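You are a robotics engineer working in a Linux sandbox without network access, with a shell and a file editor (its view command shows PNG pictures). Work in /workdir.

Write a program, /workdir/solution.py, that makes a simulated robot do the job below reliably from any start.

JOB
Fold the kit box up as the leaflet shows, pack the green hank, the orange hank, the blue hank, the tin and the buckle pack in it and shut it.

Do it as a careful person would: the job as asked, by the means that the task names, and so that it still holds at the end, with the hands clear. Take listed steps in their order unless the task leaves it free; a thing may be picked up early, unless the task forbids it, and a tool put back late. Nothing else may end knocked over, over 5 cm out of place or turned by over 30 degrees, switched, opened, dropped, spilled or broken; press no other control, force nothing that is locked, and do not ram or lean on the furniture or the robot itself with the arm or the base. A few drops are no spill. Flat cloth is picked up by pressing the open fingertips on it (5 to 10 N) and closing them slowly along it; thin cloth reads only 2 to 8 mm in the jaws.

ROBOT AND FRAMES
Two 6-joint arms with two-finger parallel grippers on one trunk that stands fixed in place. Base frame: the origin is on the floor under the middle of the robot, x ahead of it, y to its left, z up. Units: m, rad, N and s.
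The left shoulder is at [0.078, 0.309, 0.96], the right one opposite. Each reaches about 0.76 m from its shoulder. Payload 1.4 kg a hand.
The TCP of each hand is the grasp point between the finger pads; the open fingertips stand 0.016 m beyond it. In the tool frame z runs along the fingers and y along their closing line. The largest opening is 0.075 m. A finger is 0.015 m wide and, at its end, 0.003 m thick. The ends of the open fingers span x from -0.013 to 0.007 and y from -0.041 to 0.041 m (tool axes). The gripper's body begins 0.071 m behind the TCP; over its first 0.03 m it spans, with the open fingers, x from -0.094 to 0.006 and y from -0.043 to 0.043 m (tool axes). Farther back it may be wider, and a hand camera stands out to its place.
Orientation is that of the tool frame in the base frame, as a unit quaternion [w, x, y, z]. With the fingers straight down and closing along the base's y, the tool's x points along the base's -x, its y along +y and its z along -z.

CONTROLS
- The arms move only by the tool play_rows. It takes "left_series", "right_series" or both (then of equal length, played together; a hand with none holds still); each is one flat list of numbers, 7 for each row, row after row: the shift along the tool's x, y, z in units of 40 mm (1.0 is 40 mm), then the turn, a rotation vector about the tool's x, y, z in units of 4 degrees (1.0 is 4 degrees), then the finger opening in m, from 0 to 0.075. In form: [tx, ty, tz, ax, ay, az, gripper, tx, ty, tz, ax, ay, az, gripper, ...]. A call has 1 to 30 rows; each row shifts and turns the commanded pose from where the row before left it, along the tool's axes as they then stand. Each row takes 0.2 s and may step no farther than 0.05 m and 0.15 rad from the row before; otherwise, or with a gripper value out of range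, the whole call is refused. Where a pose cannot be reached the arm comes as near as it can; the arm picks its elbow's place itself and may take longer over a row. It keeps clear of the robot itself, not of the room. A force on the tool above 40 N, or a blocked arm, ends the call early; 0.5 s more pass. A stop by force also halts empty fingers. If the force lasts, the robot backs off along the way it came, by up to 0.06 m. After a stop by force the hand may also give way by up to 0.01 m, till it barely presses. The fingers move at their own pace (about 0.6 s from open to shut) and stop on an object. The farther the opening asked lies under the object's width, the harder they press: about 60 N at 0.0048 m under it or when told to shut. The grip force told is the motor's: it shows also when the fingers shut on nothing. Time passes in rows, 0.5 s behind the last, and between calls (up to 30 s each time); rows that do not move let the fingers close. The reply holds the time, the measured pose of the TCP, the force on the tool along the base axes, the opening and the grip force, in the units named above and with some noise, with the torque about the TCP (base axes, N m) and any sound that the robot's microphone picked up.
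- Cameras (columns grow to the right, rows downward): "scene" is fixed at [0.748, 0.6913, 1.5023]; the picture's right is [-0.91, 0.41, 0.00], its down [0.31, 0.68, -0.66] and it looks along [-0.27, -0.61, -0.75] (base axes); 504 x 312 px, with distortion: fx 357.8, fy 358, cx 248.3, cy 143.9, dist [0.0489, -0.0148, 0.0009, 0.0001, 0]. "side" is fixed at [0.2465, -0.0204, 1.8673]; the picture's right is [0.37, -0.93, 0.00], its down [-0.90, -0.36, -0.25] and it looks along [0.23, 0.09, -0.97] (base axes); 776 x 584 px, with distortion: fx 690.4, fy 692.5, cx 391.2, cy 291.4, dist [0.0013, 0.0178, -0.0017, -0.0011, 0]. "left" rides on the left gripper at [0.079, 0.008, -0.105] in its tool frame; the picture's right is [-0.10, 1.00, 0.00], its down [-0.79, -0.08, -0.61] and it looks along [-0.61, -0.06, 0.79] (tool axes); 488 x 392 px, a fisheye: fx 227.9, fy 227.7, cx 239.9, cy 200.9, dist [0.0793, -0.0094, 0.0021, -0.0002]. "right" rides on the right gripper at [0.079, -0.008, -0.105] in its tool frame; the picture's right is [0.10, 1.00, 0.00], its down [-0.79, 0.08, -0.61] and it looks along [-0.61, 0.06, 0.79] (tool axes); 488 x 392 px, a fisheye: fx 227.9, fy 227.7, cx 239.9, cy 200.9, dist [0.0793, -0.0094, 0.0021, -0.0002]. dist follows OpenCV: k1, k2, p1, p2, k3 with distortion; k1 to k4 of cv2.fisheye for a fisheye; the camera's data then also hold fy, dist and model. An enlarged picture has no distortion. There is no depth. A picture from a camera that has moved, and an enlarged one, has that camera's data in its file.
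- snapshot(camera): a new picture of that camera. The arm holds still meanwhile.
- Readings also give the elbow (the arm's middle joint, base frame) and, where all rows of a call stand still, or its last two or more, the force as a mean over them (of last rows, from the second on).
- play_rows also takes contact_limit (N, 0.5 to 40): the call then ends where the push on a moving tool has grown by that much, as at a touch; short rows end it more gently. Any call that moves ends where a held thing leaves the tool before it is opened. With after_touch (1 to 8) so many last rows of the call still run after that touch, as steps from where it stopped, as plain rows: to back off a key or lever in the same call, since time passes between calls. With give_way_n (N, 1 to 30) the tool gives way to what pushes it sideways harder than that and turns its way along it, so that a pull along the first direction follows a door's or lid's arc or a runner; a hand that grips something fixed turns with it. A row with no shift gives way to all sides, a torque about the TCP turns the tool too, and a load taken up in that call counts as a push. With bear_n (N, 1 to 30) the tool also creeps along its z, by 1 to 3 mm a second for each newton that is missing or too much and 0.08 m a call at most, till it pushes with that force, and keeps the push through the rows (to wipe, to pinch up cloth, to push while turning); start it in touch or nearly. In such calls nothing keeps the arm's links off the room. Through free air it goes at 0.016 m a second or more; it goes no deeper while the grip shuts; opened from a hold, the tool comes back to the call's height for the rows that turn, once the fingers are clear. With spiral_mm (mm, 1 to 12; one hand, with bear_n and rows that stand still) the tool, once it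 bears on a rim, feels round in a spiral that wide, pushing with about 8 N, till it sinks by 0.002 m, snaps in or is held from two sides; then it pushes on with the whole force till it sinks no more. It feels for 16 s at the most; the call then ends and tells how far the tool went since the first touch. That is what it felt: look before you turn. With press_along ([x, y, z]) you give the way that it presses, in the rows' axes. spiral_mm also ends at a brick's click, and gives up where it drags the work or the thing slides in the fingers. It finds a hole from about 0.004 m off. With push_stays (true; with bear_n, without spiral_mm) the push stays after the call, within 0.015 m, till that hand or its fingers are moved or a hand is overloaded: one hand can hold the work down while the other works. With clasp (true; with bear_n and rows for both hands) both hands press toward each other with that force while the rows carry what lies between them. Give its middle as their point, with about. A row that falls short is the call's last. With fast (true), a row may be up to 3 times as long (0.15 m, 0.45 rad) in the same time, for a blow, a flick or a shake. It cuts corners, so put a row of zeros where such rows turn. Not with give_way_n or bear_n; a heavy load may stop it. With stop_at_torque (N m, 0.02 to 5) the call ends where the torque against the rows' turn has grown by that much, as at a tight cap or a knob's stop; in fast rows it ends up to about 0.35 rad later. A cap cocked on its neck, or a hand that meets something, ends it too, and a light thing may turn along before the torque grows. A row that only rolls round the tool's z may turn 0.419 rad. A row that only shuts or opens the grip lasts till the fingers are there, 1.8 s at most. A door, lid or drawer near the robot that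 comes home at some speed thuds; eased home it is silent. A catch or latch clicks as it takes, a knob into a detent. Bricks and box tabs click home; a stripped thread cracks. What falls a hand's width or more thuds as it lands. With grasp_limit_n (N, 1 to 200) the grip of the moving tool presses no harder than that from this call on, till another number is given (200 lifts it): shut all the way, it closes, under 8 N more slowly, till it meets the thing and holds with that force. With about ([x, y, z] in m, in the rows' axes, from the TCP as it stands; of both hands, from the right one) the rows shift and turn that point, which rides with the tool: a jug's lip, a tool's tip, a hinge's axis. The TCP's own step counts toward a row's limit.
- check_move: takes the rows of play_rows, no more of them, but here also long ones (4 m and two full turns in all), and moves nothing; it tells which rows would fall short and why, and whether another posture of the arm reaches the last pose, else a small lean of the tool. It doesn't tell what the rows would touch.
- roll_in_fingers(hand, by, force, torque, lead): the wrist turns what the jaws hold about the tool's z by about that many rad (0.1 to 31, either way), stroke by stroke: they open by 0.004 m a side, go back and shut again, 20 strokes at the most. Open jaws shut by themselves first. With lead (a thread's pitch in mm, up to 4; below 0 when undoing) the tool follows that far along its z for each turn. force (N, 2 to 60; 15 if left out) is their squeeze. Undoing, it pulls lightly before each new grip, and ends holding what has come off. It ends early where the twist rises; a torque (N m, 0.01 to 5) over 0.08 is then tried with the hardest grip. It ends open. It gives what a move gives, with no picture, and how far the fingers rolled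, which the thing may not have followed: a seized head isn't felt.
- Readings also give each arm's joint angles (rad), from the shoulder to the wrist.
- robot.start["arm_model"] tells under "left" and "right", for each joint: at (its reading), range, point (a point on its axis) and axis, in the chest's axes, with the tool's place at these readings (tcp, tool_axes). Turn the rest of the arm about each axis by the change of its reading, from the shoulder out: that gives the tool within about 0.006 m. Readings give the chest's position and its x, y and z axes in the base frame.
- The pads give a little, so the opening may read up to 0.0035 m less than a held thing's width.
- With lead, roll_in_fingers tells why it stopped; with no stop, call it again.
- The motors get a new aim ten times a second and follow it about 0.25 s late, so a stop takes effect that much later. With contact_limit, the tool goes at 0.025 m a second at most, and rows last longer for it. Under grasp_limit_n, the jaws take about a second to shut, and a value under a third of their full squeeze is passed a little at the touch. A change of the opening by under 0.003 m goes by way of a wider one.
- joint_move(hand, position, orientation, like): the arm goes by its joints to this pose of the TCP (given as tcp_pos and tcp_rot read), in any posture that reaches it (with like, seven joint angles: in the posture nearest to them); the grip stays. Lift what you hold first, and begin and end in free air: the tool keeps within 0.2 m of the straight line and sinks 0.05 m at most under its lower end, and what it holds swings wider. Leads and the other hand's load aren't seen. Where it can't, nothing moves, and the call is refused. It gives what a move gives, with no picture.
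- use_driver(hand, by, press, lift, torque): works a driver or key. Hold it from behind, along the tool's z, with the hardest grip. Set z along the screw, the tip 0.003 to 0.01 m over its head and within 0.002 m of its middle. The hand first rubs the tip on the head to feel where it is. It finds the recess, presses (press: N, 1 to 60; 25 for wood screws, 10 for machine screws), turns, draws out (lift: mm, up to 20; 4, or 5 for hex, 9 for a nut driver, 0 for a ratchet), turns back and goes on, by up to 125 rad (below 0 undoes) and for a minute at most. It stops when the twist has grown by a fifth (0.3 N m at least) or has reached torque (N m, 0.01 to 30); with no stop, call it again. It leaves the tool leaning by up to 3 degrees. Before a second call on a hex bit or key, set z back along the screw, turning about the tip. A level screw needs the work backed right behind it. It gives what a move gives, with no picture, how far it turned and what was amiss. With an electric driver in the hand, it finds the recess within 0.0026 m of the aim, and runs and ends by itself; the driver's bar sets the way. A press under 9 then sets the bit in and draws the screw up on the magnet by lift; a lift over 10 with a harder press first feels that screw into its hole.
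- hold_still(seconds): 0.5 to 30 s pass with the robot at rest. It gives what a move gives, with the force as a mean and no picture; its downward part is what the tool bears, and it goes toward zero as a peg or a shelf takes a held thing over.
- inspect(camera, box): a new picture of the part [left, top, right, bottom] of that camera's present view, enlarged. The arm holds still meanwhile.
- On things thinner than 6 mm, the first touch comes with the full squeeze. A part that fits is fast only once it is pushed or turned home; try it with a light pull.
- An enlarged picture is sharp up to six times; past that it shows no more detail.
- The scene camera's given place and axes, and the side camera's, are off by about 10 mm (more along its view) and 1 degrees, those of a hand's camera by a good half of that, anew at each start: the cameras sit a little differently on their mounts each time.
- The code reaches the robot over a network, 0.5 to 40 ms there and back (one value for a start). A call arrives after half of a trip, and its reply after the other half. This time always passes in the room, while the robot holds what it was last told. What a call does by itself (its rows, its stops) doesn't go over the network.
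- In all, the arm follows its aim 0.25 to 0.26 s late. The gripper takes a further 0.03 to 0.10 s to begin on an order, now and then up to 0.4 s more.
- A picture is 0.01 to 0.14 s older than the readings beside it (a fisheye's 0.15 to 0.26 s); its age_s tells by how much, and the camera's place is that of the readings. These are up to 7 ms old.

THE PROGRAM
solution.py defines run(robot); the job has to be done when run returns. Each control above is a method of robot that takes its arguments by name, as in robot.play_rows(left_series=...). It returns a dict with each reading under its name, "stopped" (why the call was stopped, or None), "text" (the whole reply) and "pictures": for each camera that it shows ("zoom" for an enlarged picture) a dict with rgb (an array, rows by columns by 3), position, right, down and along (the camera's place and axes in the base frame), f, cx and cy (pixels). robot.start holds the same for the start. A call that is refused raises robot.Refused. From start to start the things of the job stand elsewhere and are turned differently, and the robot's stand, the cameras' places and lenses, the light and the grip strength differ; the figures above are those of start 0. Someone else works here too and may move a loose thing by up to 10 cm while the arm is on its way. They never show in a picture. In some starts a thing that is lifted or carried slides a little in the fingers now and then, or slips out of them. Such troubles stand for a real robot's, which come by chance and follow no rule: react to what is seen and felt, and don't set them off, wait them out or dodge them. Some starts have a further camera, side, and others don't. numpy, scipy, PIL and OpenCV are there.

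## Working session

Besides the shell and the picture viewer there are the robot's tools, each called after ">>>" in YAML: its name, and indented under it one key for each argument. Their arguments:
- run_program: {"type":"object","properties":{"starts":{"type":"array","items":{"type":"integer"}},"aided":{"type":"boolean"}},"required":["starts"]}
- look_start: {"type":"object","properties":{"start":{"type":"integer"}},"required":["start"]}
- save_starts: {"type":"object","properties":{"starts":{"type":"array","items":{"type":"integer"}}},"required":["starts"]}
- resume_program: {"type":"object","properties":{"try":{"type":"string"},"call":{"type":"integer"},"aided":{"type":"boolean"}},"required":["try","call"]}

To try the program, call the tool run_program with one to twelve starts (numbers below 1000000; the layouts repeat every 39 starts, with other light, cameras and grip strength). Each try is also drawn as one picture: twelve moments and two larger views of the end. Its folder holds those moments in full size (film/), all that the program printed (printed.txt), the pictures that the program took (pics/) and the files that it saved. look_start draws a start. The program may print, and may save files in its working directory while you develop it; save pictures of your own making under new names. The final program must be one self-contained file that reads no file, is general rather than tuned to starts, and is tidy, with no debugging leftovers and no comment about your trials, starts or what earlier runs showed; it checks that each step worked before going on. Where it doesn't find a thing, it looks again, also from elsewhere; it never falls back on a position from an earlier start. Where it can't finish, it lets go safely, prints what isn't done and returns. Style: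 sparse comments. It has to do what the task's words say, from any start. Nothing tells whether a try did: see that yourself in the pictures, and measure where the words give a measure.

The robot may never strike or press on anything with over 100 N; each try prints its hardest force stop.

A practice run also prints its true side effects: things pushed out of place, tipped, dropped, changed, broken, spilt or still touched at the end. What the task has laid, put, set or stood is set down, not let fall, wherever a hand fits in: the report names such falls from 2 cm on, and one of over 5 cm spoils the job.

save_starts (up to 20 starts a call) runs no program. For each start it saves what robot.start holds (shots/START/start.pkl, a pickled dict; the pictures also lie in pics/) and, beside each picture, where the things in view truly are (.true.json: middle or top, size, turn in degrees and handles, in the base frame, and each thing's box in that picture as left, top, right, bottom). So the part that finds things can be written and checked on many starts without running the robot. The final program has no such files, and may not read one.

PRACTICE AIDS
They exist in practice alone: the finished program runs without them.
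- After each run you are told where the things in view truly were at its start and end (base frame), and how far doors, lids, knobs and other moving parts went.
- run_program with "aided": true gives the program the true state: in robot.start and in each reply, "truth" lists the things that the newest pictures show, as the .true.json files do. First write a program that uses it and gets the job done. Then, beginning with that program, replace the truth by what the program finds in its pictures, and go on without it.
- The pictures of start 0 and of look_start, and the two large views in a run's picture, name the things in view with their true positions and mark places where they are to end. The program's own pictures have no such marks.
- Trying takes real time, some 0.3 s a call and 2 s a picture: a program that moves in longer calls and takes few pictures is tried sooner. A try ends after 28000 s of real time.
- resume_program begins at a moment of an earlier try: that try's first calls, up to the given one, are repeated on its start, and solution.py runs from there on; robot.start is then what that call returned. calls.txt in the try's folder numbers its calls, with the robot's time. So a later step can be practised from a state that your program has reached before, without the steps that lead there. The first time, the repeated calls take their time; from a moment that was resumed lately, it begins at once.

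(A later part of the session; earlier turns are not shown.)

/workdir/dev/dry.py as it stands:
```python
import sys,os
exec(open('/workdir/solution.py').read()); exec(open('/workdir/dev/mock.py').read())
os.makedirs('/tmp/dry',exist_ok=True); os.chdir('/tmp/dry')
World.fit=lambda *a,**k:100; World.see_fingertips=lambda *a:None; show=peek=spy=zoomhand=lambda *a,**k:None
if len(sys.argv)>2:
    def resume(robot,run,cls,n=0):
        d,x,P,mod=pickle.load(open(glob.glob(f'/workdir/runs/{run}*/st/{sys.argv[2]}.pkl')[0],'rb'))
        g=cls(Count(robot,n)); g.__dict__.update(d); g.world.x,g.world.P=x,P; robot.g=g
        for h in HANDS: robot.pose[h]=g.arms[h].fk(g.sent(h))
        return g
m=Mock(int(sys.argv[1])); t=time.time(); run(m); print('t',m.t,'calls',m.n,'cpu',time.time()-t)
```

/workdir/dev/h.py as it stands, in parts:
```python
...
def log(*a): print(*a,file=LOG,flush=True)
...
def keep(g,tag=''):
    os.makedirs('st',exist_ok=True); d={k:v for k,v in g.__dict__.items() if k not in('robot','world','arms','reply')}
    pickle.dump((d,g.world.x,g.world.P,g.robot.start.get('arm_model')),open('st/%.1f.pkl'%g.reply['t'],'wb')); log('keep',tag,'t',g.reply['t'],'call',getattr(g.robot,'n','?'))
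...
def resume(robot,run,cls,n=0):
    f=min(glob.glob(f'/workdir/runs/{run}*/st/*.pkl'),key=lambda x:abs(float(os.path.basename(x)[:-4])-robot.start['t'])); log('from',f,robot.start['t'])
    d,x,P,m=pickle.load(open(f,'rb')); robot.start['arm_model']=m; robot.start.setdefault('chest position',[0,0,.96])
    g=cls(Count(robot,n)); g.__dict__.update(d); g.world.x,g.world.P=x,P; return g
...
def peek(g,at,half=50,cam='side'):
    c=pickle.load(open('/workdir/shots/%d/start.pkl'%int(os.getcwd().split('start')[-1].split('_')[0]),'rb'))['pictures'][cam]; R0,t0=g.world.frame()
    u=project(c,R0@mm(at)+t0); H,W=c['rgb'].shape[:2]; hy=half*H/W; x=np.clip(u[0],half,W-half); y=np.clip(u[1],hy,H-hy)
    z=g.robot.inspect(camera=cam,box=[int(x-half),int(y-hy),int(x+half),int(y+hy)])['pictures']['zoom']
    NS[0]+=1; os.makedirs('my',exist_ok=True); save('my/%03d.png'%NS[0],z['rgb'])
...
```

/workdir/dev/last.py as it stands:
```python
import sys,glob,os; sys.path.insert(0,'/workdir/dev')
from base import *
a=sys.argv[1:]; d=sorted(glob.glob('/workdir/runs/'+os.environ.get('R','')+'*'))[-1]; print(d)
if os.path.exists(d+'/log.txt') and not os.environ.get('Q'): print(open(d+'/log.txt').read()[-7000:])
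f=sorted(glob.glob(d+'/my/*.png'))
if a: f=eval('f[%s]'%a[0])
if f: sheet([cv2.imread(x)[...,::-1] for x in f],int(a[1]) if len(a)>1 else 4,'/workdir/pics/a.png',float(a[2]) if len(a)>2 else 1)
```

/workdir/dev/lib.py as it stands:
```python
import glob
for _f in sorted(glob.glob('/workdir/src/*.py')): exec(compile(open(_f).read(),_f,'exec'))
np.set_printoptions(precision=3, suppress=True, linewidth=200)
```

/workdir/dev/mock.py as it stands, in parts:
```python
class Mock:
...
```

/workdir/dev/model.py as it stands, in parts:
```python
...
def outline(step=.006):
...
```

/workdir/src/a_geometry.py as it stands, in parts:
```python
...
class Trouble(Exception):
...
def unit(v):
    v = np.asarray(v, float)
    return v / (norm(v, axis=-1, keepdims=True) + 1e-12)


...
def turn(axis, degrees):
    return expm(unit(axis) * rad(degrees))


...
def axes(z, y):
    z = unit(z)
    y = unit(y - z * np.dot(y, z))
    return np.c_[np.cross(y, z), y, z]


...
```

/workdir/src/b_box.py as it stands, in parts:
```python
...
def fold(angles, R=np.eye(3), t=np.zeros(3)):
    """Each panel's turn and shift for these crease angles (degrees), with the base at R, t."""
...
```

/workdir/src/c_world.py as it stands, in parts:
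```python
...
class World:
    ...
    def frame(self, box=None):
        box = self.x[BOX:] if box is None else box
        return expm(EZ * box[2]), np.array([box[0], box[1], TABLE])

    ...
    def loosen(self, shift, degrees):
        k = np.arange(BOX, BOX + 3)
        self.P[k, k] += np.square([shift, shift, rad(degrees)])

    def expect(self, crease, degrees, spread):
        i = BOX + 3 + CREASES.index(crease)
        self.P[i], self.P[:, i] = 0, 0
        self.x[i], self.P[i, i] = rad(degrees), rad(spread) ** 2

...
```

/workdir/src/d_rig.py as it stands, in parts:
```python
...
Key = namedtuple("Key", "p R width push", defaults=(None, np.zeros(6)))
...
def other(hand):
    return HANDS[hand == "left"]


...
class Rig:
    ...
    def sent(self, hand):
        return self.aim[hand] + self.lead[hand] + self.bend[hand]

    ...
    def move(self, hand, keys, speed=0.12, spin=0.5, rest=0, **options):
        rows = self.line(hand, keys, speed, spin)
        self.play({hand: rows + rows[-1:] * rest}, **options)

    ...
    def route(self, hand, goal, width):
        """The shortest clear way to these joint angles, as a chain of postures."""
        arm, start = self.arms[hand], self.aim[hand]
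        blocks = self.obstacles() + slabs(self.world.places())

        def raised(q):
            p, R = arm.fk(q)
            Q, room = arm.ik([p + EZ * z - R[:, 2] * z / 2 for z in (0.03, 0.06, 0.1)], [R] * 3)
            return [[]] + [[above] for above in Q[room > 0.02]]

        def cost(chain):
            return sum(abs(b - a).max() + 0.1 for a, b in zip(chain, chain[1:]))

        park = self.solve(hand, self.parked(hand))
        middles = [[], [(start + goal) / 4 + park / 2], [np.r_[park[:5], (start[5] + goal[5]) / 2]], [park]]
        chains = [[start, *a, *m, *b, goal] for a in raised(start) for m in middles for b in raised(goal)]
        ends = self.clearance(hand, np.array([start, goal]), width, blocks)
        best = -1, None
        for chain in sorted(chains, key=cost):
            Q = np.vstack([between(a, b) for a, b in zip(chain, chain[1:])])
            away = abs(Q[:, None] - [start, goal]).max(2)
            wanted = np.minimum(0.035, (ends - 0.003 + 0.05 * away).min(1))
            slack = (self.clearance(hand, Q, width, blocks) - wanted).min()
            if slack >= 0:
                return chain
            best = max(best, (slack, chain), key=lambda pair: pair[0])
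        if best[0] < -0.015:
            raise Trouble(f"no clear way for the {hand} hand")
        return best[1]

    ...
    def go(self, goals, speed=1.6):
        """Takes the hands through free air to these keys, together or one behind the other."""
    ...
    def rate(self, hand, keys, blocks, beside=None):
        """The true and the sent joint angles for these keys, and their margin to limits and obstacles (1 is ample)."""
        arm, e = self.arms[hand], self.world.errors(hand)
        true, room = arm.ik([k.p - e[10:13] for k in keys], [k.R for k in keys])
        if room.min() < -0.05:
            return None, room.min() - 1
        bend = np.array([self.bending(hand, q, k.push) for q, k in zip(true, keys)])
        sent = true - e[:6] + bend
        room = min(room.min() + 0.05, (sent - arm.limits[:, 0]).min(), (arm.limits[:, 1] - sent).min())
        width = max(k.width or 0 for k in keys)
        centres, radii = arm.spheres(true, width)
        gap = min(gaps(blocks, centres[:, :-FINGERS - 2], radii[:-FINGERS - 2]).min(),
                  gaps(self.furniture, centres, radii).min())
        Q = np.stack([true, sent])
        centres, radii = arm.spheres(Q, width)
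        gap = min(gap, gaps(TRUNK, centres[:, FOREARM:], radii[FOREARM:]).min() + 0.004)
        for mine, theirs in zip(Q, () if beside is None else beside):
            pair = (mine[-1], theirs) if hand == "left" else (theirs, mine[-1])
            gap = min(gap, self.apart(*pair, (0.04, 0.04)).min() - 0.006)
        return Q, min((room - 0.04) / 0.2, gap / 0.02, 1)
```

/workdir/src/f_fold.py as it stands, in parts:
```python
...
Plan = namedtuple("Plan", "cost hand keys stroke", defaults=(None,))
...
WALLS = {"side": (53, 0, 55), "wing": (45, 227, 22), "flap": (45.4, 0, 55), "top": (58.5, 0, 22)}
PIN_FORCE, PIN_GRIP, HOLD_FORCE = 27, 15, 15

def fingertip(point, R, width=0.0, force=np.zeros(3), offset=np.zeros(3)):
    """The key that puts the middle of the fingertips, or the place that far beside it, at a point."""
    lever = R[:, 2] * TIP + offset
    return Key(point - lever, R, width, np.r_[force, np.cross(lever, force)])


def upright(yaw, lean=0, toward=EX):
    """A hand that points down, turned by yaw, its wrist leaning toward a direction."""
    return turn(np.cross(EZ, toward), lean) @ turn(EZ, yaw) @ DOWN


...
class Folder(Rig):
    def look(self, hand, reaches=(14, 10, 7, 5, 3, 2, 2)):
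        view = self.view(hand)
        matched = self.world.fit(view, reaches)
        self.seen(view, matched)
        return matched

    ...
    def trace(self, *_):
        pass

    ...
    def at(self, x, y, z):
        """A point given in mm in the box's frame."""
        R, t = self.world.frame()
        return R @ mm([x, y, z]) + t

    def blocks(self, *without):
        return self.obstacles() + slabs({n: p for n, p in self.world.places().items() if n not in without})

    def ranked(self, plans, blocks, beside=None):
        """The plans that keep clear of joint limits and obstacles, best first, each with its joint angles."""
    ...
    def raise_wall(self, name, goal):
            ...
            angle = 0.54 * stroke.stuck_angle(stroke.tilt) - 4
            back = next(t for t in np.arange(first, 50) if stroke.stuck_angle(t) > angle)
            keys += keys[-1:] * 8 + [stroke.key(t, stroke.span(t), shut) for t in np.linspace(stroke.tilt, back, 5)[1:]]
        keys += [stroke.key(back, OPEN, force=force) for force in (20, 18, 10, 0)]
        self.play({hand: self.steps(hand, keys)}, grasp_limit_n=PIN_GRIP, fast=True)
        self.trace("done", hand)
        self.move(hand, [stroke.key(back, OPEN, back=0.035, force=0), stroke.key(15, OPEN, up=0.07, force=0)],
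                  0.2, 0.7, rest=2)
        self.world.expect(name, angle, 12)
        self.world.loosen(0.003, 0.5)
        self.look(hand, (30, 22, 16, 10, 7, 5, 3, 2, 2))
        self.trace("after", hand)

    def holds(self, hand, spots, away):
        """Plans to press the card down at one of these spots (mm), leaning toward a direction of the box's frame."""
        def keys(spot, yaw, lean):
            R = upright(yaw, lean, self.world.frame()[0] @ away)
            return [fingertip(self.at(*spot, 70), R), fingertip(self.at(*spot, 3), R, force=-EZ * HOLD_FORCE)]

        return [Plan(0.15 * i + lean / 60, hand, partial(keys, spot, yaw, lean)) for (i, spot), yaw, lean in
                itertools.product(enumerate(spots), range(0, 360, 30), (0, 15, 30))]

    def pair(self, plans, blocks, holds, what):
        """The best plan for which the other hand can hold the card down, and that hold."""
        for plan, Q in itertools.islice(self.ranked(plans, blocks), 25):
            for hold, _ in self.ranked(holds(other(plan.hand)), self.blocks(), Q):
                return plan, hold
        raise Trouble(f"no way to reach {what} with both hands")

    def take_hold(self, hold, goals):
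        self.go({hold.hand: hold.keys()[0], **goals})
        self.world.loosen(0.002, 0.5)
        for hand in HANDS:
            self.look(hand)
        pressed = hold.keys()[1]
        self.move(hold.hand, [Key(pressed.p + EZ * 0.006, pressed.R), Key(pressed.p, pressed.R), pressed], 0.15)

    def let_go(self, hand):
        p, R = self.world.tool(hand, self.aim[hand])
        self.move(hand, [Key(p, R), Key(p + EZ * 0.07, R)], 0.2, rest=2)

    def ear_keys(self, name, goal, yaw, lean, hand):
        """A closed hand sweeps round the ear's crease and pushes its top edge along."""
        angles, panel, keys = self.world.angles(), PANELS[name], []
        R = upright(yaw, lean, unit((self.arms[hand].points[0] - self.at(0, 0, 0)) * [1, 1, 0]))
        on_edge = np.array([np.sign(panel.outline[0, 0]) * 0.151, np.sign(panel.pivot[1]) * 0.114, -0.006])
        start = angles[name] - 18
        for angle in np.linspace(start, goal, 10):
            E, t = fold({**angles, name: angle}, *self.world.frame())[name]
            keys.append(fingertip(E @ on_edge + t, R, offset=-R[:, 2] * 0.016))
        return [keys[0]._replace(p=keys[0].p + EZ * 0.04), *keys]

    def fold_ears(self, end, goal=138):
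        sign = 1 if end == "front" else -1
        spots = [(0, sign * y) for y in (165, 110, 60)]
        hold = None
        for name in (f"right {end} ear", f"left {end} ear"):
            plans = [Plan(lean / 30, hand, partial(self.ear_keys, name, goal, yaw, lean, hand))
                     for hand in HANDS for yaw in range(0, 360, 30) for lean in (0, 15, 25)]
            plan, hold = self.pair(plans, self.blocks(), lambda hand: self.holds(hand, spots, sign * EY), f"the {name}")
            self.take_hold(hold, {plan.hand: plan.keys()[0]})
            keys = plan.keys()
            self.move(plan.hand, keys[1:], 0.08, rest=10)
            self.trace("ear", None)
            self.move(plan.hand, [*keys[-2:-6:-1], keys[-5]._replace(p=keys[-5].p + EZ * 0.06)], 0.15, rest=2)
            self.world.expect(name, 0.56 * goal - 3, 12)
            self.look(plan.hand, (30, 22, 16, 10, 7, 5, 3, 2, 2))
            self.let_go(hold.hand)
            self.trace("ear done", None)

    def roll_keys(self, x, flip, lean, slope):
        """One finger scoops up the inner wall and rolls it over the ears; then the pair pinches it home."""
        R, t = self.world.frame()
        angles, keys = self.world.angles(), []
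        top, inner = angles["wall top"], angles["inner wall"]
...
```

```bash
cd /workdir && python3 dev/last.py ':' 4 .7
```

```text
/workdir/runs/032_start10
from /workdir/runs/031_start10/st/81.1.pkl 81.1
  look 1 right 82 {'left side': 64, 'right side': 62} [ 0.396 -0.063  0.094]
  stroke right side flip -1 lean 0 tilt 34 origin 102 0 0 pin 41.6 meas 34.6 shut 24.6
88 gripped R tip 81 1 -2 | miss 14 -1 6 | F 4 3 20 | w 46.6 g 12 {'right side': 90, 'left side': 63} [(0.408, -0.067, 5.0, 0)]
94 done R tip 94 -2 25 | miss -3 2 -1 | F -7 -4 3 | w 74.8 g 0 {'right side': 78, 'right front ear': 1, 'right back ear': 1, 'left side': 63} [(0.408, -0.067, 5.0, 0)]
  look 2 right 106 {'left side': 64, 'right side': 79} [ 0.396 -0.062  0.091]
96 after R tip 94 -0 81 | miss 1 -0 2 | F -2 -1 0 | w 74.8 g 0 {'right side': 78, 'right front ear': 1, 'right back ear': 1, 'left side': 63} [(0.407, -0.067, 5.0, 0)]
  look 3 right 121 {'left side': 64, 'right side': 79} [ 0.395 -0.06   0.096]
  stroke left side flip 1 lean -20 tilt 34 origin -102 0 0 pin 42.0 meas 35.0 shut 24.9
102 gripped R tip -93 -4 1 | miss 0 4 3 | F 2 0 22 | w 48.7 g 0 {'left side': 81, 'right side': 78, 'right front ear': 1} [(0.406, -0.067, 5.0, 0)]
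109 done R tip -95 -0 28 | miss 4 0 -4 | F 8 1 -2 | w 75.1 g 0 {'left side': 76, 'right side': 78, 'right front ear': 1} [(0.406, -0.066, 4.0, 0)]
  look 4 right 106 {'left side': 77, 'right side': 79} [ 0.393 -0.059  0.094]
111 after R tip -94 -3 82 | miss -1 1 1 | F 4 1 -0 | w 75.2 g 0 {'left side': 76, 'right side': 78, 'right front ear': 1} [(0.406, -0.066, 4.0, 0)]
keep sides t 110.7 call 57
  look 5 left 147 {'left side': 77, 'right side': 79} [ 0.392 -0.061  0.095]
  look 6 right 40 {'left side': 77, 'right side': 79} [ 0.392 -0.061  0.094]
120 ear L tip -2 165 -0 | miss 2 0 3 | F 1 -0 17 | w 0.1 g 40 R tip 91 -63 44 | miss -9 6 -4 | F -4 -4 1 | w 0.1 g 0 {'right front ear': 1, 'right side': 112, 'right back ear': 1, 'wall top': 1} [(0.405, -0.066, 4.0, 0)]
  look 7 right 120 {'left side': 78, 'right side': 79, 'right front ear': 74} [ 0.392 -0.061  0.092]
125 ear done L tip 1 164 74 | miss -1 2 -1 | F 0 -0 -2 | w 0.1 g 39 R tip 80 -100 97 | miss 1 2 3 | F 0 1 -2 | w 0.1 g 0 {'right front ear': 1, 'right back ear': 1, 'right side': 78, 'wall top': 1, 'inner wall': 1} [(0.405, -0.066, 4.0, 0)]
  look 8 left 119 {'left side': 77, 'right side': 79, 'right front ear': 74} [ 0.392 -0.061  0.092]
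  look 9 right 91 {'left side': 77, 'right side': 79, 'right front ear': 74} [ 0.391 -0.06   0.093]
134 ear L tip -2 165 -0 | miss 2 -0 3 | F 1 -0 16 | w 0.1 g 40 R tip -97 -68 39 | miss 14 12 2 | F -5 -4 1 | w 0.1 g 0 {'left front ear': 1, 'left side': 104, 'right back ear': 1} [(0.405, -0.066, 4.0, 0)]
  look 10 right 82 {'left side': 77, 'left front ear': 74, 'right side': 79, 'right front ear': 74} [ 0.391 -0.06   0.093]
138 ear done L tip 1 165 73 | miss -1 0 0 | F -0 -1 -2 | w 0.1 g 40 R tip -84 -95 100 | miss 1 -3 0 | F -1 0 -2 | w 0.1 g 0 {'left front ear': 1, 'left side': 76, 'right back ear': 1, 'wall top': 1} [(0.405, -0.066, 4.0, 0)]
  look 12 left 100 {'left side': 77, 'left front ear': 74, 'right side': 79, 'right front ear': 83} [ 0.395 -0.061  0.091]
  look 13 right 134 {'left side': 77, 'left front ear': 74, 'right side': 79, 'right front ear': 83} [ 0.394 -0.061  0.087]
149 ear L tip 91 63 46 | miss -8 -6 -6 | F -8 12 0 | w 0.1 g 40 R tip -1 -165 1 | miss 1 -0 2 | F -3 -0 17 | w 0.2 g 0 {'right back ear': 1, 'right side': 108, 'right front ear': 1, 'left front ear': 1} [(0.405, -0.067, 4.0, 0)]
  look 14 left 109 {'left side': 77, 'left front ear': 74, 'right side': 79, 'right front ear': 82, 'right back ear': 73} [ 0.394 -0.061  0.087]
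153 ear done L tip 84 101 99 | miss -3 -3 2 | F -0 1 -2 | w 0.1 g 40 R tip -0 -167 73 | miss -0 1 0 | F -1 1 -1 | w 0.1 g 0 {'right back ear': 1, 'right side': 78, 'right front ear': 1, 'left front ear': 1} [(0.405, -0.067, 4.0, 0)]
  look 15 left 75 {'left side': 77, 'left front ear': 74, 'right side': 79, 'right front ear': 83, 'right back ear': 73} [ 0.392 -0.062  0.097]
  look 16 right 128 {'left side': 77, 'left front ear': 74, 'right side': 79, 'right front ear': 83, 'right back ear': 70} [ 0.391 -0.061  0.096]
162 ear L tip -95 70 39 | miss 11 -13 1 | F -2 5 1 | w 0.1 g 40 R tip -4 -165 1 | miss 4 0 2 | F -1 -1 16 | w 0.1 g 0 {'left back ear': 1, 'left side': 106, 'left front ear': 1, 'right front ear': 1} [(0.405, -0.067, 4.0, 0)]
  look 17 left 66 {'left side': 77, 'left front ear': 74, 'left back ear': 74, 'right side': 78, 'right front ear': 85, 'right back ear': 70} [ 0.392 -0.061  0.095]
166 ear done L tip -85 97 98 | miss 2 1 2 | F -0 -1 -2 | w 0.1 g 40 R tip 2 -167 76 | miss -2 1 -3 | F -1 1 -2 | w 0.1 g 0 {'left back ear': 1, 'left side': 76, 'right front ear': 1, 'left front ear': 1} [(0.406, -0.066, 4.0, 0)]
keep ears t 166.2 call 90
  look 18 right 72 {'left side': 77, 'left front ear': 72, 'left back ear': 74, 'right side': 78, 'right front ear': 85, 'right back ear': 70} [ 0.392 -0.062  0.094]
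  stroke wall top flip -1 lean 20 tilt 34 origin 0 -134 0 pin 9.5 meas 11.7 shut 8.6
172 gripped R tip -9 -162 -1 | miss 9 3 3 | F 0 0 25 | w 69.2 g 6 {'wall top': 1, 'left front ear': 1, 'right front ear': 1, 'left side': 76, 'right side': 78} [(0.406, -0.069, 4.0, 0)]
177 done R tip -0 -172 17 | miss 0 11 -4 | F 2 1 -1 | w 74.3 g 0 {'inner wall': 9, 'wall top': 4, 'left front ear': 1, 'right front ear': 1, 'left side': 76, 'right side': 78} [(0.406, -0.068, 4.0, 0)]
  look 19 right 52 {'wall top': 11, 'left side': 77, 'left front ear': 72, 'left back ear': 74, 'right side': 78, 'right front ear': 85, 'right back ear': 72} [ 0.392 -0.062  0.09 ]
179 after R tip -0 -164 84 | miss 1 3 -1 | F 0 1 -2 | w 74.6 g 0 {'inner wall': 9, 'wall top': 4, 'left front ear': 1, 'right front ear': 1, 'left side': 76, 'right side': 78} [(0.406, -0.066, 4.0, 0)]
keep top t 178.6 call 96
```

View /workdir/pics/a.png

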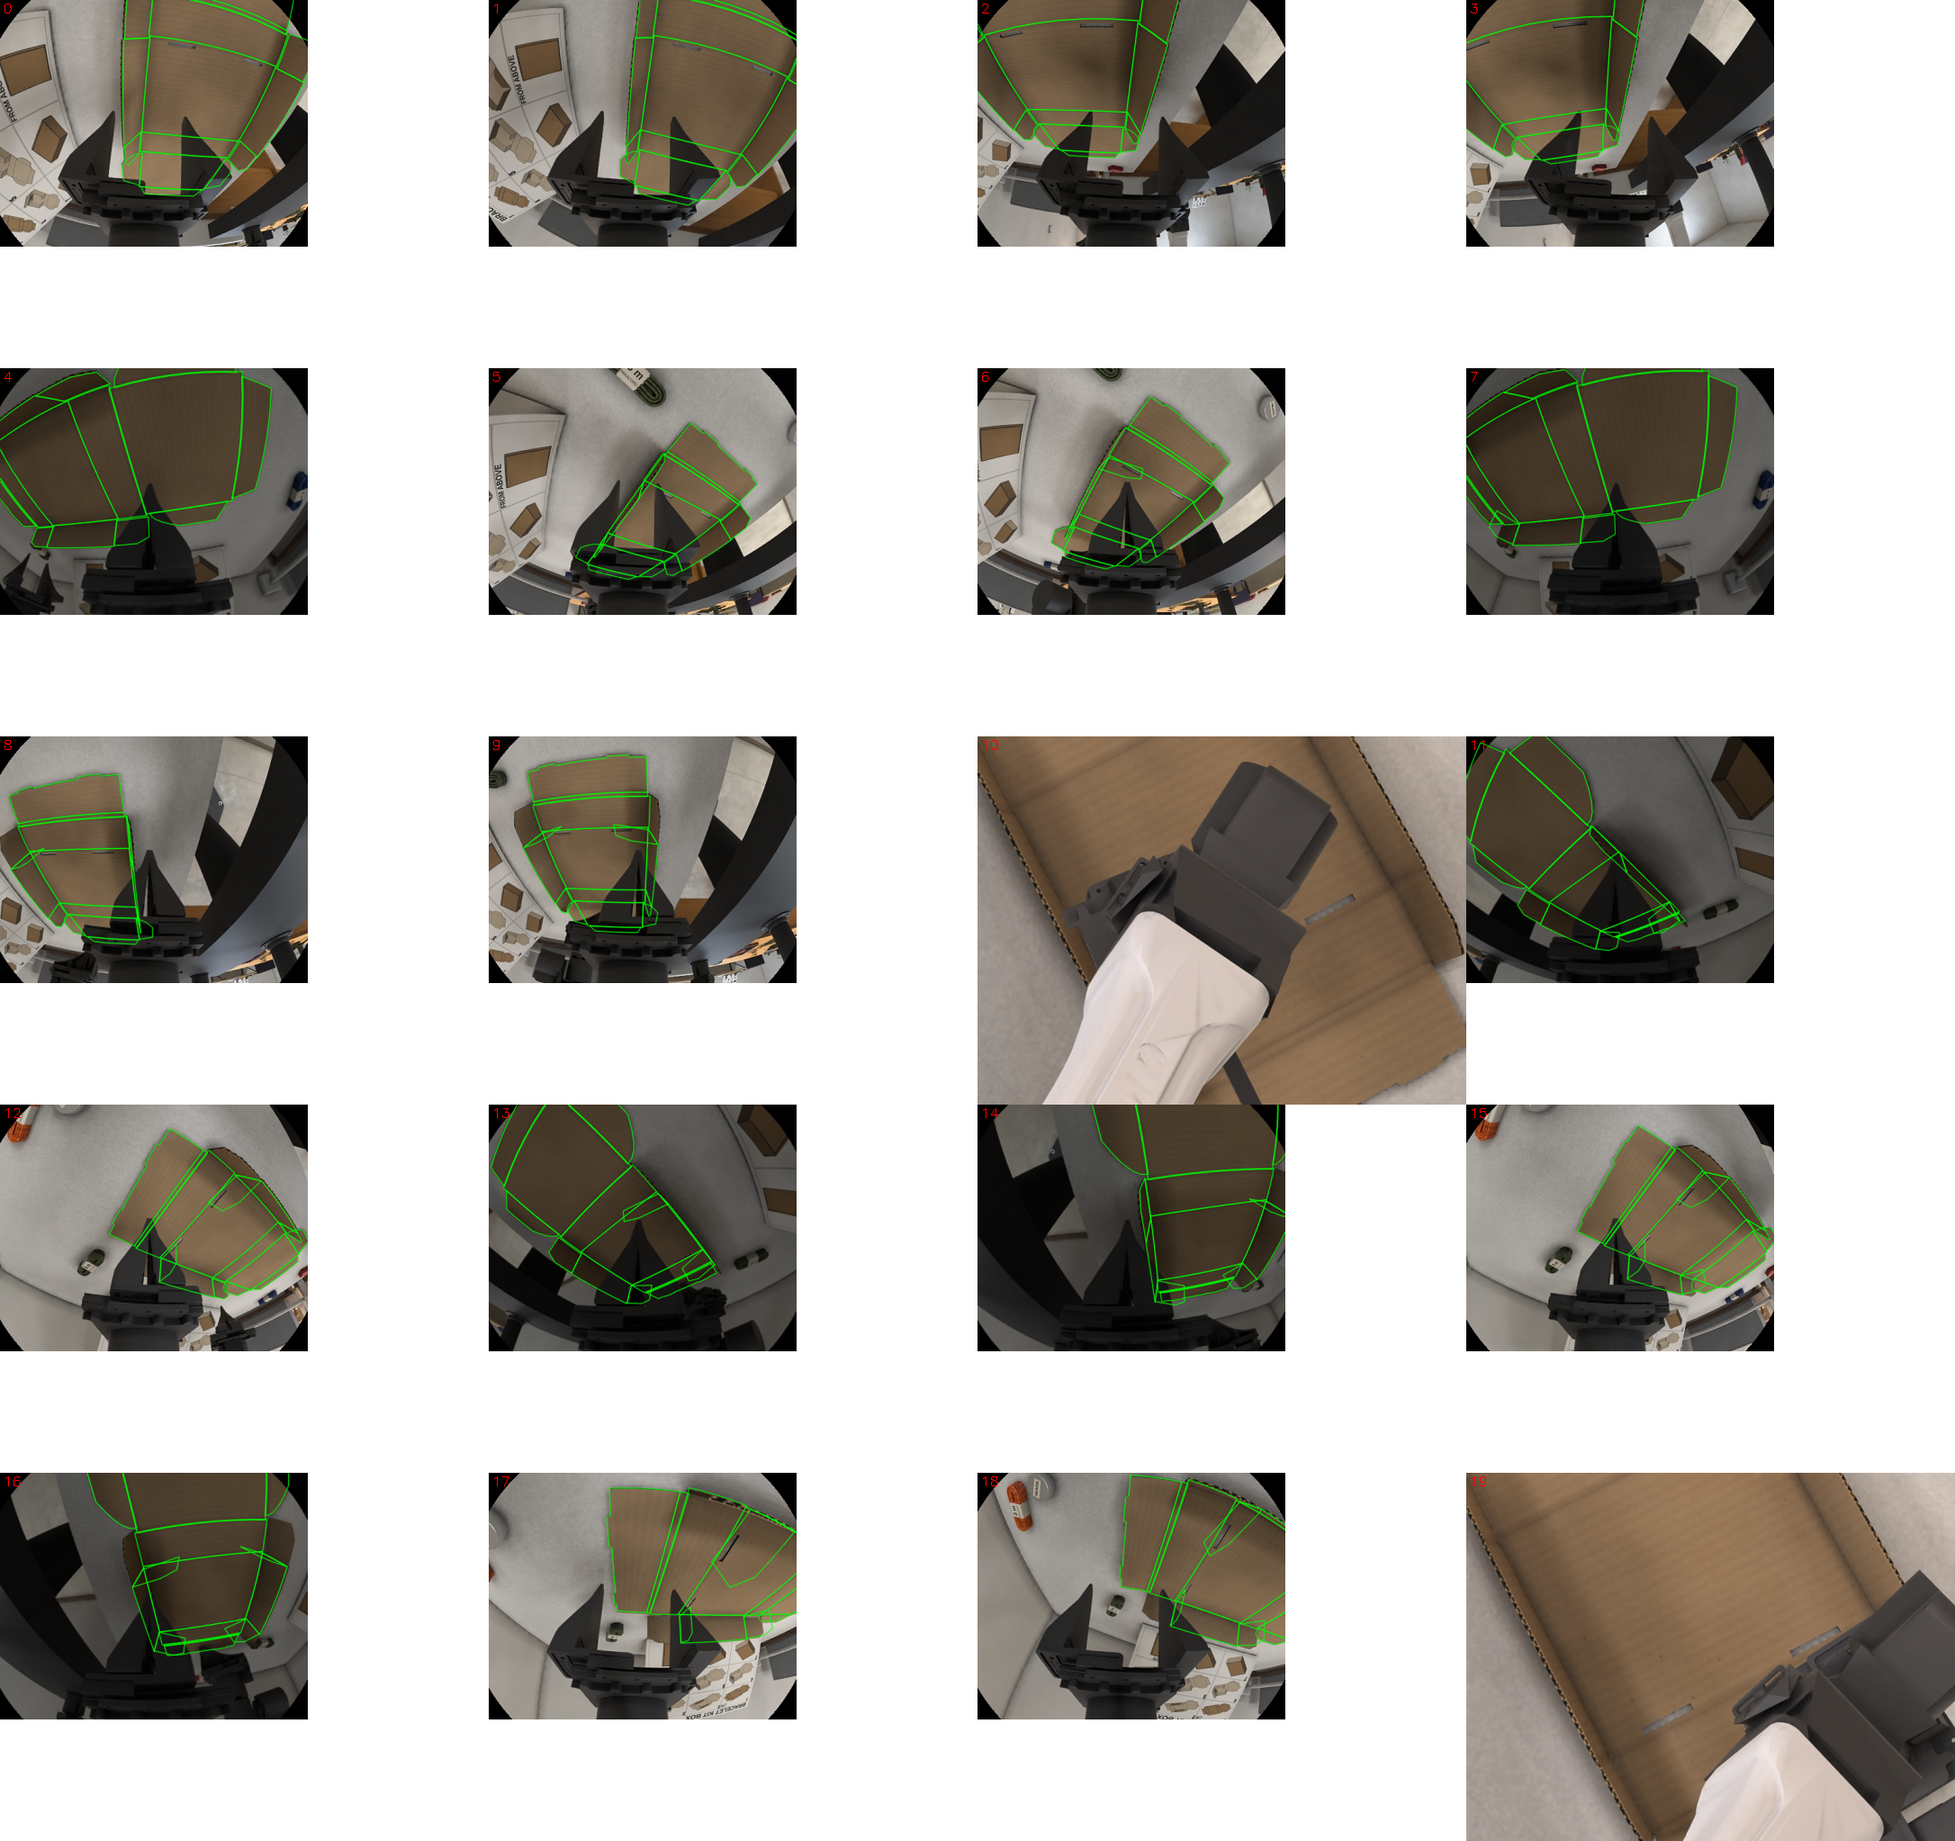

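```bash
cd /workdir && python3 - <<'EOF'
s=open('src/f_fold.py').read()
i=s.index("    def holds(self")
s=s[:i]+'''    def holds(self, hand, spots, away):
        """Plans to press the card down at one of these spots (mm), leaning toward a direction of the box's frame."""
        def keys(spot, yaw, lean):
            R = upright(yaw, lean, self.world.frame()[0] @ away)
            return [fingertip(self.at(*spot, 3), R, force=-EZ * HOLD_FORCE)]

        return [Plan(0.15 * i + lean / 60, hand, partial(keys, spot, yaw, lean)) for (i, spot), yaw, lean in
                itertools.product(enumerate(spots), range(0, 360, 30), (0, 15, 30))]

    def pair(self, plans, blocks, holds, what):
        """The best plan for which the other hand can hold the card down, and that hold."""
        for plan, Q in itertools.islice(self.ranked(plans, blocks), 25):
            for hold, _ in self.ranked(holds(other(plan.hand)), self.blocks(), Q):
                return plan, hold
        raise Trouble(f"no way to reach {what} with both hands")

    def assisted(self, plans, blocks, holds, what):
        """Takes a hand to the start of the best plan, with the other one pressing the card down."""
        for holder in (h for h in HANDS if self.push[h].any()):
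            beside = np.array([[self.aim[holder]], [self.sent(holder)]])
            for plan, _ in self.ranked([plan for plan in plans if plan.hand != holder], blocks, beside):
                self.go({plan.hand: plan.keys()[0]})
                self.look(plan.hand)
                return plan
            self.let_go(holder)
        plan, hold = self.pair(plans, blocks, holds, what)
        self.go({hold.hand: raised(hold.keys()[0], 0.07), plan.hand: plan.keys()[0]})
        self.world.loosen(0.002, 0.5)
        self.look(hold.hand)
        pressed = hold.keys()[0]
        self.move(hold.hand, [raised(pressed, 0.006), raised(pressed, 0), pressed], 0.15)
        self.look(plan.hand)
        return plan

    def let_go(self, hand):
        here = Key(*self.world.tool(hand, self.aim[hand]))
        self.move(hand, [here, raised(here, 0.07)], 0.2, rest=2)

    def ear_keys(self, name, goal, flip, lean):
        """The hand pinches an ear from above, turns it round its crease and brings it back to where it will rest."""
        angles, panel = self.world.angles(), PANELS[name]
        s, start, rest = np.sign(panel.outline[0, 0]), angles[name], 0.56 * goal - 3
        spot = mm([s * 132, np.sign(panel.pivot[1]) * 119, 1.5])

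        def key(side, ear, width):
            E, t = fold({panel.parent: side, name: ear}, *self.world.frame())[name]
            return fingertip(E @ spot + t, turn(E[:, 2], lean) @ axes(-s * E[:, 0], flip * E[:, 2]), width)

        first, last = key(angles[panel.parent], start, 0.04), key(84, rest, 0.025)
        return [first._replace(p=first.p - first.R[:, 2] * 0.045), first,
                *(key(84, ear, 0) for ear in np.linspace(start, goal, 9)),
                *(key(84, ear, 0) for ear in np.linspace(goal, rest, 5)[1:]), last, raised(last, 0.05)]

    def fold_ear(self, name, goal=155):
        sign = 1 if "front" in name else -1
        holds = partial(self.holds, spots=[(0, sign * y) for y in (165, 110, 60)], away=sign * EY)
        plans = [Plan(abs(lean) / 30 + (goal - most) / 20, hand, partial(self.ear_keys, name, most, flip, lean))
                 for hand in HANDS for flip in (1, -1) for lean in (0, -15, 15) for most in (goal, goal - 15)]
        plan = self.assisted(plans, self.blocks(name, PANELS[name].parent), holds, f"the {name}")
        hand, keys = plan.hand, plan.keys()
        self.move(hand, [*keys[:2], keys[1]._replace(width=0)], rest=3, grasp_limit_n=45)
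        self.trace("pinched", hand)
        self.move(hand, keys[2:11], spin=1.2, rest=8, fast=True)
        self.trace("ear", None)
        self.move(hand, [*keys[11:-1], *keys[-2:]], 0.15, 1.5, rest=2, fast=True)
        self.world.expect(name, 0.56 * goal - 3, 12)
        self.trace("ear done", hand)

    def roll_keys(self, x, flip, lean, slope):
        """One finger scoops up the inner wall and rolls it over the ears; then the pair pinches it home."""
        R, t = self.world.frame()
        top, inner = (self.world.angles()[name] for name in ("wall top", "inner wall"))

        def key(point, upright, width):
            a = rad(slope + (90 - slope) * upright)
            closing = R @ [0, np.sin(a), np.cos(a)]
            tool = turn(closing, lean) @ axes(R @ [0, np.cos(a), -np.sin(a)], closing * flip)
            return fingertip(point, tool, width / 1000, offset=closing * width / 2000)

        def on_wall(front, top, inner, reach):
            E, s = fold({"front wall": front, "wall top": top, "inner wall": inner}, R, t)["inner wall"]
            return E @ mm([x, -141.4 - reach, -2]) + s

        edge = on_wall(0, top, inner, 51.6)
        under = (edge[2] - TABLE - 0.01) / np.tan(rad(slope + 10))
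        tip = np.r_[edge[:2], TABLE + 0.006] + R[:, 1] * under
        keys = [key(tip - R[:, 1] * (under + 0.015) + EZ * z, 0, 0) for z in (0.06, 0.002)] + [key(tip, 0, 0)]
        for front, reach, upright, width in ((15, 28, 0, 0), (30, 24, 0, 0), (45, 22, 0.1, 0), (60, 22, 0.2, 10),
                                             (75, 24, 0.35, 20), (92, 26, 0.5, 30)):
            keys.append(key(on_wall(front, top, inner, reach), upright, width))
        for share, upright, width in ((0.33, 0.7, 40), (0.67, 0.9, 50)):
            keys.append(key(on_wall(94, top + (90 - top) * share, inner * (1 - share), 30), upright, width))
        for y, z, width in ((-40, 56, 50), (-44, 44, 43), (-51, 35, 33), (-61, 28, 22), (-70, 22, 10)):
            keys.append(key(self.at(x, y, z), 1, width))
        return keys

    def roll_front(self):
        holds = partial(self.holds, spots=[(x, y) for y in (15, 35, 55) for x in (0, -45, 45)], away=EY)
        plans = [Plan(abs(lean) / 30 + abs(x) / 40 + (slope - 40) / 15, hand, partial(self.roll_keys, x, flip, lean, slope))
                 for hand in HANDS for flip in (1, -1) for lean in (0, -15, 15) for x in (0, -20, 20)
                 for slope in (40, 50, 60)]
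        plan = self.assisted(plans, self.blocks("front wall", "wall top", "inner wall"), holds, "the front wall")
        hand, keys = plan.hand, plan.keys()
        log("roll", hand, plan.keys.args)
        for part in (keys[:3], keys[3:6], keys[6:9], keys[9:12], keys[12:14], keys[14:]):
            self.move(hand, part, 0.08, grasp_limit_n=25)
            self.trace("roll", None)
            peek(self, [0, -90, 30], 70, "scene")
        self.move(hand, [keys[-1]._replace(width=0)], rest=5, grasp_limit_n=30)
        self.trace("pinched", hand)
        self.move(hand, [keys[-1]._replace(width=0.035)] * 3 + [raised(keys[-1]._replace(width=0.035), 0.08)], rest=2)
        self.trace("rolled", hand)
'''
s=s.replace('''def upright(yaw''','''def raised(key, height):
    return Key(key.p + EZ * height, key.R, key.width)


def upright(yaw''')
s=s.replace("PIN_FORCE, PIN_GRIP, HOLD_FORCE = 27, 15, 15","PIN_FORCE, PIN_GRIP, HOLD_FORCE = 27, 15, 18")
open('src/f_fold.py','w').write(s)
s=open('src/d_rig.py').read()
s=s.replace('''            pair = (mine[-1], theirs) if hand == "left" else (theirs, mine[-1])
''','''            pair = (mine, theirs) if hand == "left" else (theirs, mine)
''')
s=s.replace("        def raised(q):","        def lifted(q):").replace("for a in raised(start) for m in middles for b in raised(goal)","for a in lifted(start) for m in middles for b in lifted(goal)")
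open('src/d_rig.py','w').write(s)
EOF
cat > solution.py <<'EOF'
exec(open('/workdir/dev/h.py').read())
def run(robot):
    g=resume(robot,'032',Dev,57)
    try:
      for n in ('right front ear','left front ear','right back ear','left back ear'): g.fold_ear(n)
      g.let_go([h for h in HANDS if g.push[h].any()][0]); keep(g,'ears')
      for k in range(2): g.raise_wall('wall top',137)
      keep(g,'top'); peek(g,[0,-50,20],70,'scene')
      g.roll_front(); keep(g,'rolled'); peek(g,[0,-50,20],70,'scene')
    except Trouble as e: log(e)
EOF
python3 dev/dry.py 10 110.7
```

```text
no way to reach the right front ear with both hands
t 0 calls 0 cpu 0.12163352966308594
```

```bash
cd /workdir && cat > /tmp/t.py <<'EOF'
import sys
sys.argv=['x','10','110.7']
src=open('/workdir/dev/dry.py').read().replace("m=Mock(int(sys.argv[1])); t=time.time(); run(m); print('t',m.t,'calls',m.n,'cpu',time.time()-t)","")
exec(src)
m=Mock(10); g=resume(m,'032',Dev,57)
print(deg(g.arms['left'].limits).round())
for name in ('right front ear','left front ear','right back ear','left back ear'):
  for hand in HANDS:
    for flip in (1,-1):
        keys=g.ear_keys(name,155,flip,0)
        q,room=g.arms[hand].ik([k.p for k in keys],[k.R for k in keys])
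        print(name,hand,flip,g.rate(hand,keys,g.blocks(name,PANELS[name].parent))[1],room.min().round(2),deg(q[[1,6,10]]).round().tolist())
EOF
python3 /tmp/t.py
```

```text
[[-148.  173.]
 [ -88.  118.]
 [   2.  175.]
 [ -88.   88.]
 [   2.  178.]
 [-118.  118.]]
right front ear left 1 -2.4038605857030486 -1.41 [[41.0, 84.0, 14.0, 90.0, 82.0, 136.0], [42.0, 84.0, 14.0, 86.0, 86.0, 60.0], [43.0, 84.0, 14.0, 86.0, 86.0, -17.0]]
right front ear left -1 -3.054803879811137 -2.06 [[46.0, 85.0, 14.0, 88.0, 81.0, -39.0], [50.0, 83.0, 14.0, 87.0, 85.0, -113.0], [40.0, 82.0, 14.0, 88.0, 86.0, 160.0]]
right front ear right 1 -1.3918692556530723 -0.38 [[20.0, 75.0, 29.0, 86.0, 87.0, -75.0], [21.0, 65.0, 50.0, 71.0, 88.0, 3.0], [20.0, 64.0, 52.0, 70.0, 88.0, 80.0]]
right front ear right -1 -2.0243116995263937 -1.02 [[11.0, 67.0, 46.0, 78.0, 89.0, 95.0], [21.0, 42.0, 90.0, 53.0, 88.0, -177.0], [31.0, 61.0, 56.0, 68.0, 87.0, -90.0]]
left front ear left 1 -1.6891162512474236 -0.69 [[70.0, 83.0, 14.0, 79.0, 102.0, -15.0], [57.0, 82.0, 14.0, 82.0, 95.0, 49.0], [56.0, 47.0, 83.0, 47.0, 95.0, 127.0]]
left front ear left -1 -2.0628780262493103 -1.06 [[67.0, 57.0, 65.0, 54.0, 102.0, 162.0], [64.0, 60.0, 58.0, 59.0, 96.0, -123.0], [64.0, 62.0, 56.0, 61.0, 96.0, -45.0]]
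left front ear right 1 0.8110935170810583 0.26 [[18.0, 5.0, 152.0, 10.0, 93.0, 102.0], [25.0, 25.0, 119.0, 30.0, 92.0, 32.0], [43.0, 27.0, 117.0, 31.0, 94.0, -27.0]]
left front ear right -1 -2.0814526051088866 -1.08 [[39.0, 12.0, 143.0, 14.0, 97.0, -58.0], [35.0, 15.0, 137.0, 23.0, 93.0, -138.0], [35.0, 15.0, 137.0, 23.0, 93.0, 144.0]]
right back ear left 1 -1.991129744267874 -0.99 [[22.0, 65.0, 50.0, 75.0, 85.0, 117.0], [35.0, 49.0, 77.0, 58.0, 86.0, -152.0], [40.0, 82.0, 14.0, 88.0, 86.0, -70.0]]
right back ear left -1 -1.5567247021004809 -0.56 [[30.0, 83.0, 14.0, 92.0, 84.0, -55.0], [31.0, 83.0, 14.0, 88.0, 86.0, 24.0], [31.0, 77.0, 26.0, 82.0, 86.0, 101.0]]
right back ear right 1 -2.2674272653529806 -1.26 [[42.0, 84.0, 14.0, 91.0, 83.0, -54.0], [43.0, 64.0, 49.0, 72.0, 86.0, -130.0], [31.0, 61.0, 56.0, 69.0, 87.0, 140.0]]
right back ear right -1 -1.8461499172077098 -0.84 [[35.0, 84.0, 14.0, 92.0, 85.0, 119.0], [36.0, 83.0, 14.0, 88.0, 87.0, 43.0], [37.0, 83.0, 14.0, 88.0, 87.0, -34.0]]
left back ear left 1 -2.0059780510407905 -1.0 [[59.0, 30.0, 116.0, 29.0, 102.0, -26.0], [56.0, 31.0, 112.0, 34.0, 95.0, -106.0], [55.0, 31.0, 113.0, 34.0, 95.0, 175.0]]
left back ear left -1 -1.5218493021431176 -0.52 [[51.0, 17.0, 136.0, 20.0, 101.0, 146.0], [43.0, 35.0, 102.0, 39.0, 94.0, 61.0], [56.0, 46.0, 84.0, 47.0, 95.0, -4.0]]
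left back ear right 1 -2.0788978623414684 -1.08 [[60.0, 30.0, 115.0, 27.0, 100.0, 143.0], [57.0, 33.0, 109.0, 34.0, 95.0, -141.0], [57.0, 33.0, 108.0, 35.0, 95.0, -63.0]]
left back ear right -1 1 0.26 [[66.0, 43.0, 92.0, 39.0, 101.0, -30.0], [50.0, 45.0, 85.0, 46.0, 94.0, 32.0], [44.0, 27.0, 117.0, 31.0, 94.0, 103.0]]
```

```bash
cd /workdir && python3 - <<'EOF'
s=open('src/f_fold.py').read()
i=s.index("    def ear_keys(self"); j=s.index("    def roll_keys(self")
s=s[:i]+'''    def ear_keys(self, name, goal, yaw, lean, hand):
        """A closed hand sweeps round the ear's crease and pushes its top edge along, while the side gives way."""
        angles, panel = self.world.angles(), PANELS[name]
        R = upright(yaw, lean, unit((self.arms[hand].points[0] - self.at(0, 0, 0)) * [1, 1, 0]))
        beside = mm([np.sign(panel.outline[0, 0]) * 151, np.sign(panel.pivot[1]) * 122, -10])

        def key(ear, give):
            side = angles[panel.parent] + give * np.cos(rad(ear))
            E, t = fold({panel.parent: side, name: ear}, *self.world.frame())[name]
            return fingertip(E @ beside + t, R, offset=R @ [-0.003, 0, -0.021])

        first, last = key(angles[name] - 18, 0), key(75, 0)
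        return [raised(first, 0.04), first, *(key(ear, 25) for ear in np.linspace(angles[name], goal, 9)),
                key(130, 12), key(100, 0), last, raised(last, 0.05)]

    def fold_ear(self, name, goal=160):
        sign = 1 if "front" in name else -1
        holds = partial(self.holds, spots=[(0, sign * y) for y in (165, 110, 60)], away=sign * EY)
        plans = [Plan(lean / 30, hand, partial(self.ear_keys, name, goal, yaw, lean, hand))
                 for hand in HANDS for yaw in range(0, 360, 30) for lean in (0, 15, 30)]
        plan = self.assisted(plans, self.blocks(name, PANELS[name].parent), holds, f"the {name}")
        hand, keys = plan.hand, plan.keys()
        self.move(hand, keys[1:5], 0.08)
        self.trace("ear", hand)
        self.move(hand, keys[5:8], 0.08)
        self.trace("ear", hand)
        self.move(hand, keys[8:11], 0.08, rest=6)
        self.trace("ear", None)
        self.move(hand, keys[11:], 0.15, rest=2)
        self.world.expect(name, 0.56 * goal - 3, 12)
        self.trace("ear done", hand)

'''+s[j:]
open('src/f_fold.py','w').write(s)
EOF
python3 dev/dry.py 10 110.7
```

```text
  look 0 left 100 {'left side': 77, 'right side': 79} [ 0.393 -0.059  0.094]
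  look 0 right 100 {'left side': 77, 'right side': 79} [ 0.393 -0.059  0.094]
6 ear R tip 77 -122 27 | miss -0 0 -0 | F 0 0 0 | w 0.0 g 0
7 ear R tip 72 -85 40 | miss 0 -0 0 | F 0 0 0 | w 0.0 g 0
10 ear L tip -0 165 3 | miss 0 -0 0 | F 0 0 0 | w 0.0 g 0 R tip 109 -44 36 | miss 0 -0 -0 | F 0 0 0 | w 0.0 g 0
12 ear done R tip 74 -103 87 | miss 0 -0 0 | F 0 0 0 | w 0.0 g 0
  look 0 right 100 {'left side': 77, 'right side': 79, 'right front ear': 87} [ 0.393 -0.059  0.094]
16 ear R tip -77 -122 28 | miss 0 0 -0 | F 0 0 0 | w 0.0 g 0
17 ear R tip -73 -85 41 | miss 0 -0 -0 | F 0 0 0 | w 0.0 g 0
19 ear L tip -0 165 3 | miss 0 -0 0 | F 0 0 0 | w 0.0 g 0 R tip -110 -44 36 | miss -0 0 -0 | F 0 0 0 | w 0.0 g 0
21 ear done R tip -75 -104 88 | miss 0 0 -0 | F 0 0 0 | w 0.0 g 0
  look 0 right 100 {'left side': 77, 'left front ear': 87, 'right side': 79, 'right front ear': 87} [ 0.393 -0.059  0.094]
  look 0 left 100 {'left side': 77, 'left front ear': 87, 'right side': 79, 'right front ear': 87} [ 0.393 -0.059  0.094]
29 ear L tip 77 112 28 | miss -0 0 0 | F 0 0 0 | w 0.0 g 0
30 ear L tip 73 75 41 | miss -0 0 -0 | F 0 0 0 | w 0.0 g 0
33 ear L tip 110 34 37 | miss -0 0 -0 | F 0 0 0 | w 0.0 g 0 R tip 0 -165 3 | miss -0 0 0 | F 0 0 0 | w 0.0 g 0
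35 ear done L tip 74 94 87 | miss -0 0 -0 | F 0 0 0 | w 0.0 g 0
  look 0 left 100 {'left side': 77, 'left front ear': 87, 'right side': 79, 'right front ear': 87, 'right back ear': 87} [ 0.393 -0.059  0.094]
41 ear L tip -77 122 28 | miss 0 -0 0 | F 0 0 0 | w 0.0 g 0
42 ear L tip -73 85 41 | miss 0 0 0 | F 0 0 0 | w 0.0 g 0
44 ear L tip -110 44 36 | miss 0 -0 0 | F 0 0 0 | w 0.0 g 0 R tip 0 -165 3 | miss -0 0 0 | F 0 0 0 | w 0.0 g 0
46 ear done L tip -74 104 88 | miss 0 -0 -0 | F 0 0 0 | w 0.0 g 0
keep ears t 48.400000000000006 call 87
  look 0 right 100 {'left side': 77, 'left front ear': 87, 'left back ear': 87, 'right side': 79, 'right front ear': 87, 'right back ear': 87} [ 0.393 -0.059  0.094]
  stroke wall top flip -1 lean 20 tilt 34 origin 0 -134 0 pin 9.5 meas 2.5 shut 4.0
54 gripped R tip -0 -159 1 | miss -0 0 -0 | F 0 0 0 | w 20.0 g 0
59 done R tip -0 -161 12 | miss -0 -0 0 | F 0 0 0 | w 75.0 g 0
  look 0 right 100 {'wall top': 19, 'left side': 77, 'left front ear': 87, 'left back ear': 87, 'right side': 79, 'right front ear': 87, 'right back ear': 87} [ 0.393 -0.059  0.094]
60 after R tip -0 -161 83 | miss -0 0 0 | F 0 0 0 | w 75.0 g 0
  look 0 right 100 {'wall top': 19, 'left side': 77, 'left front ear': 87, 'left back ear': 87, 'right side': 79, 'right front ear': 87, 'right back ear': 87} [ 0.393 -0.059  0.094]
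  stroke wall top flip -1 lean 0 tilt 48 origin -22 -134 0 pin 12.1 meas 5.1 shut 4.0
65 gripped R tip -22 -156 4 | miss -0 0 -0 | F 0 0 0 | w 20.0 g 0
70 done R tip -22 -158 14 | miss -0 0 -0 | F 0 0 0 | w 75.0 g 0
  look 0 right 100 {'wall top': 36, 'left side': 77, 'left front ear': 87, 'left back ear': 87, 'right side': 79, 'right front ear': 87, 'right back ear': 87} [ 0.393 -0.059  0.094]
71 after R tip -22 -159 83 | miss -0 -0 -0 | F 0 0 0 | w 75.0 g 0
keep top t 71.39999999999999 call 99
  look 0 left 100 {'wall top': 36, 'left side': 77, 'left front ear': 87, 'left back ear': 87, 'right side': 79, 'right front ear': 87, 'right back ear': 87} [ 0.393 -0.059  0.094]
  look 0 right 100 {'wall top': 36, 'left side': 77, 'left front ear': 87, 'left back ear': 87, 'right side': 79, 'right front ear': 87, 'right back ear': 87} [ 0.393 -0.059  0.094]
roll right (0, 1, 0, 50)
78 roll L tip -45 35 3 | miss 0 -0 -0 | F 0 0 0 | w 0.0 g 0 R tip -0 -171 6 | miss -0 -0 -0 | F 0 0 0 | w 0.0 g 0
80 roll L tip -45 35 3 | miss 0 -0 -0 | F 0 0 0 | w 0.0 g 0 R tip -0 -127 67 | miss -0 0 -0 | F 0 0 0 | w 0.0 g 0
81 roll L tip -45 35 3 | miss 0 -0 -0 | F 0 0 0 | w 0.0 g 0 R tip -0 -76 77 | miss 0 0 0 | F 0 0 0 | w 30.0 g 0
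82 roll L tip -45 35 3 | miss 0 -0 -0 | F 0 0 0 | w 0.0 g 0 R tip 0 -65 56 | miss 0 0 -0 | F 0 0 0 | w 50.0 g 0
83 roll L tip -45 35 3 | miss 0 -0 -0 | F 0 0 0 | w 0.0 g 0 R tip 0 -68 35 | miss 0 0 0 | F 0 0 0 | w 33.0 g 0
84 roll L tip -45 35 3 | miss 0 -0 -0 | F 0 0 0 | w 0.0 g 0 R tip 0 -75 22 | miss 0 -0 -0 | F 0 0 0 | w 10.0 g 0
86 pinched R tip 0 -75 22 | miss 0 -0 -0 | F 0 0 0 | w 0.0 g 0
88 rolled R tip -0 -75 102 | miss 0 -0 0 | F 0 0 0 | w 35.0 g 0
keep rolled t 88.20000000000002 call 111
t 88.20000000000002 calls 42 cpu 2.304708480834961
```

```bash
cd /workdir && python3 - <<'EOF'
s=open('src/f_fold.py').read()
s=s.replace('''        self.world.expect(name, angle, 12)
''','''        if name == "wall top":
            self.world.expect(name, 0.3 * angle, 3)
            self.world.expect("inner wall", 0.7 * angle, 10)
        else:
            self.world.expect(name, angle, 12)
''')
open('src/f_fold.py','w').write(s)
EOF
```

```text
(no output)
```

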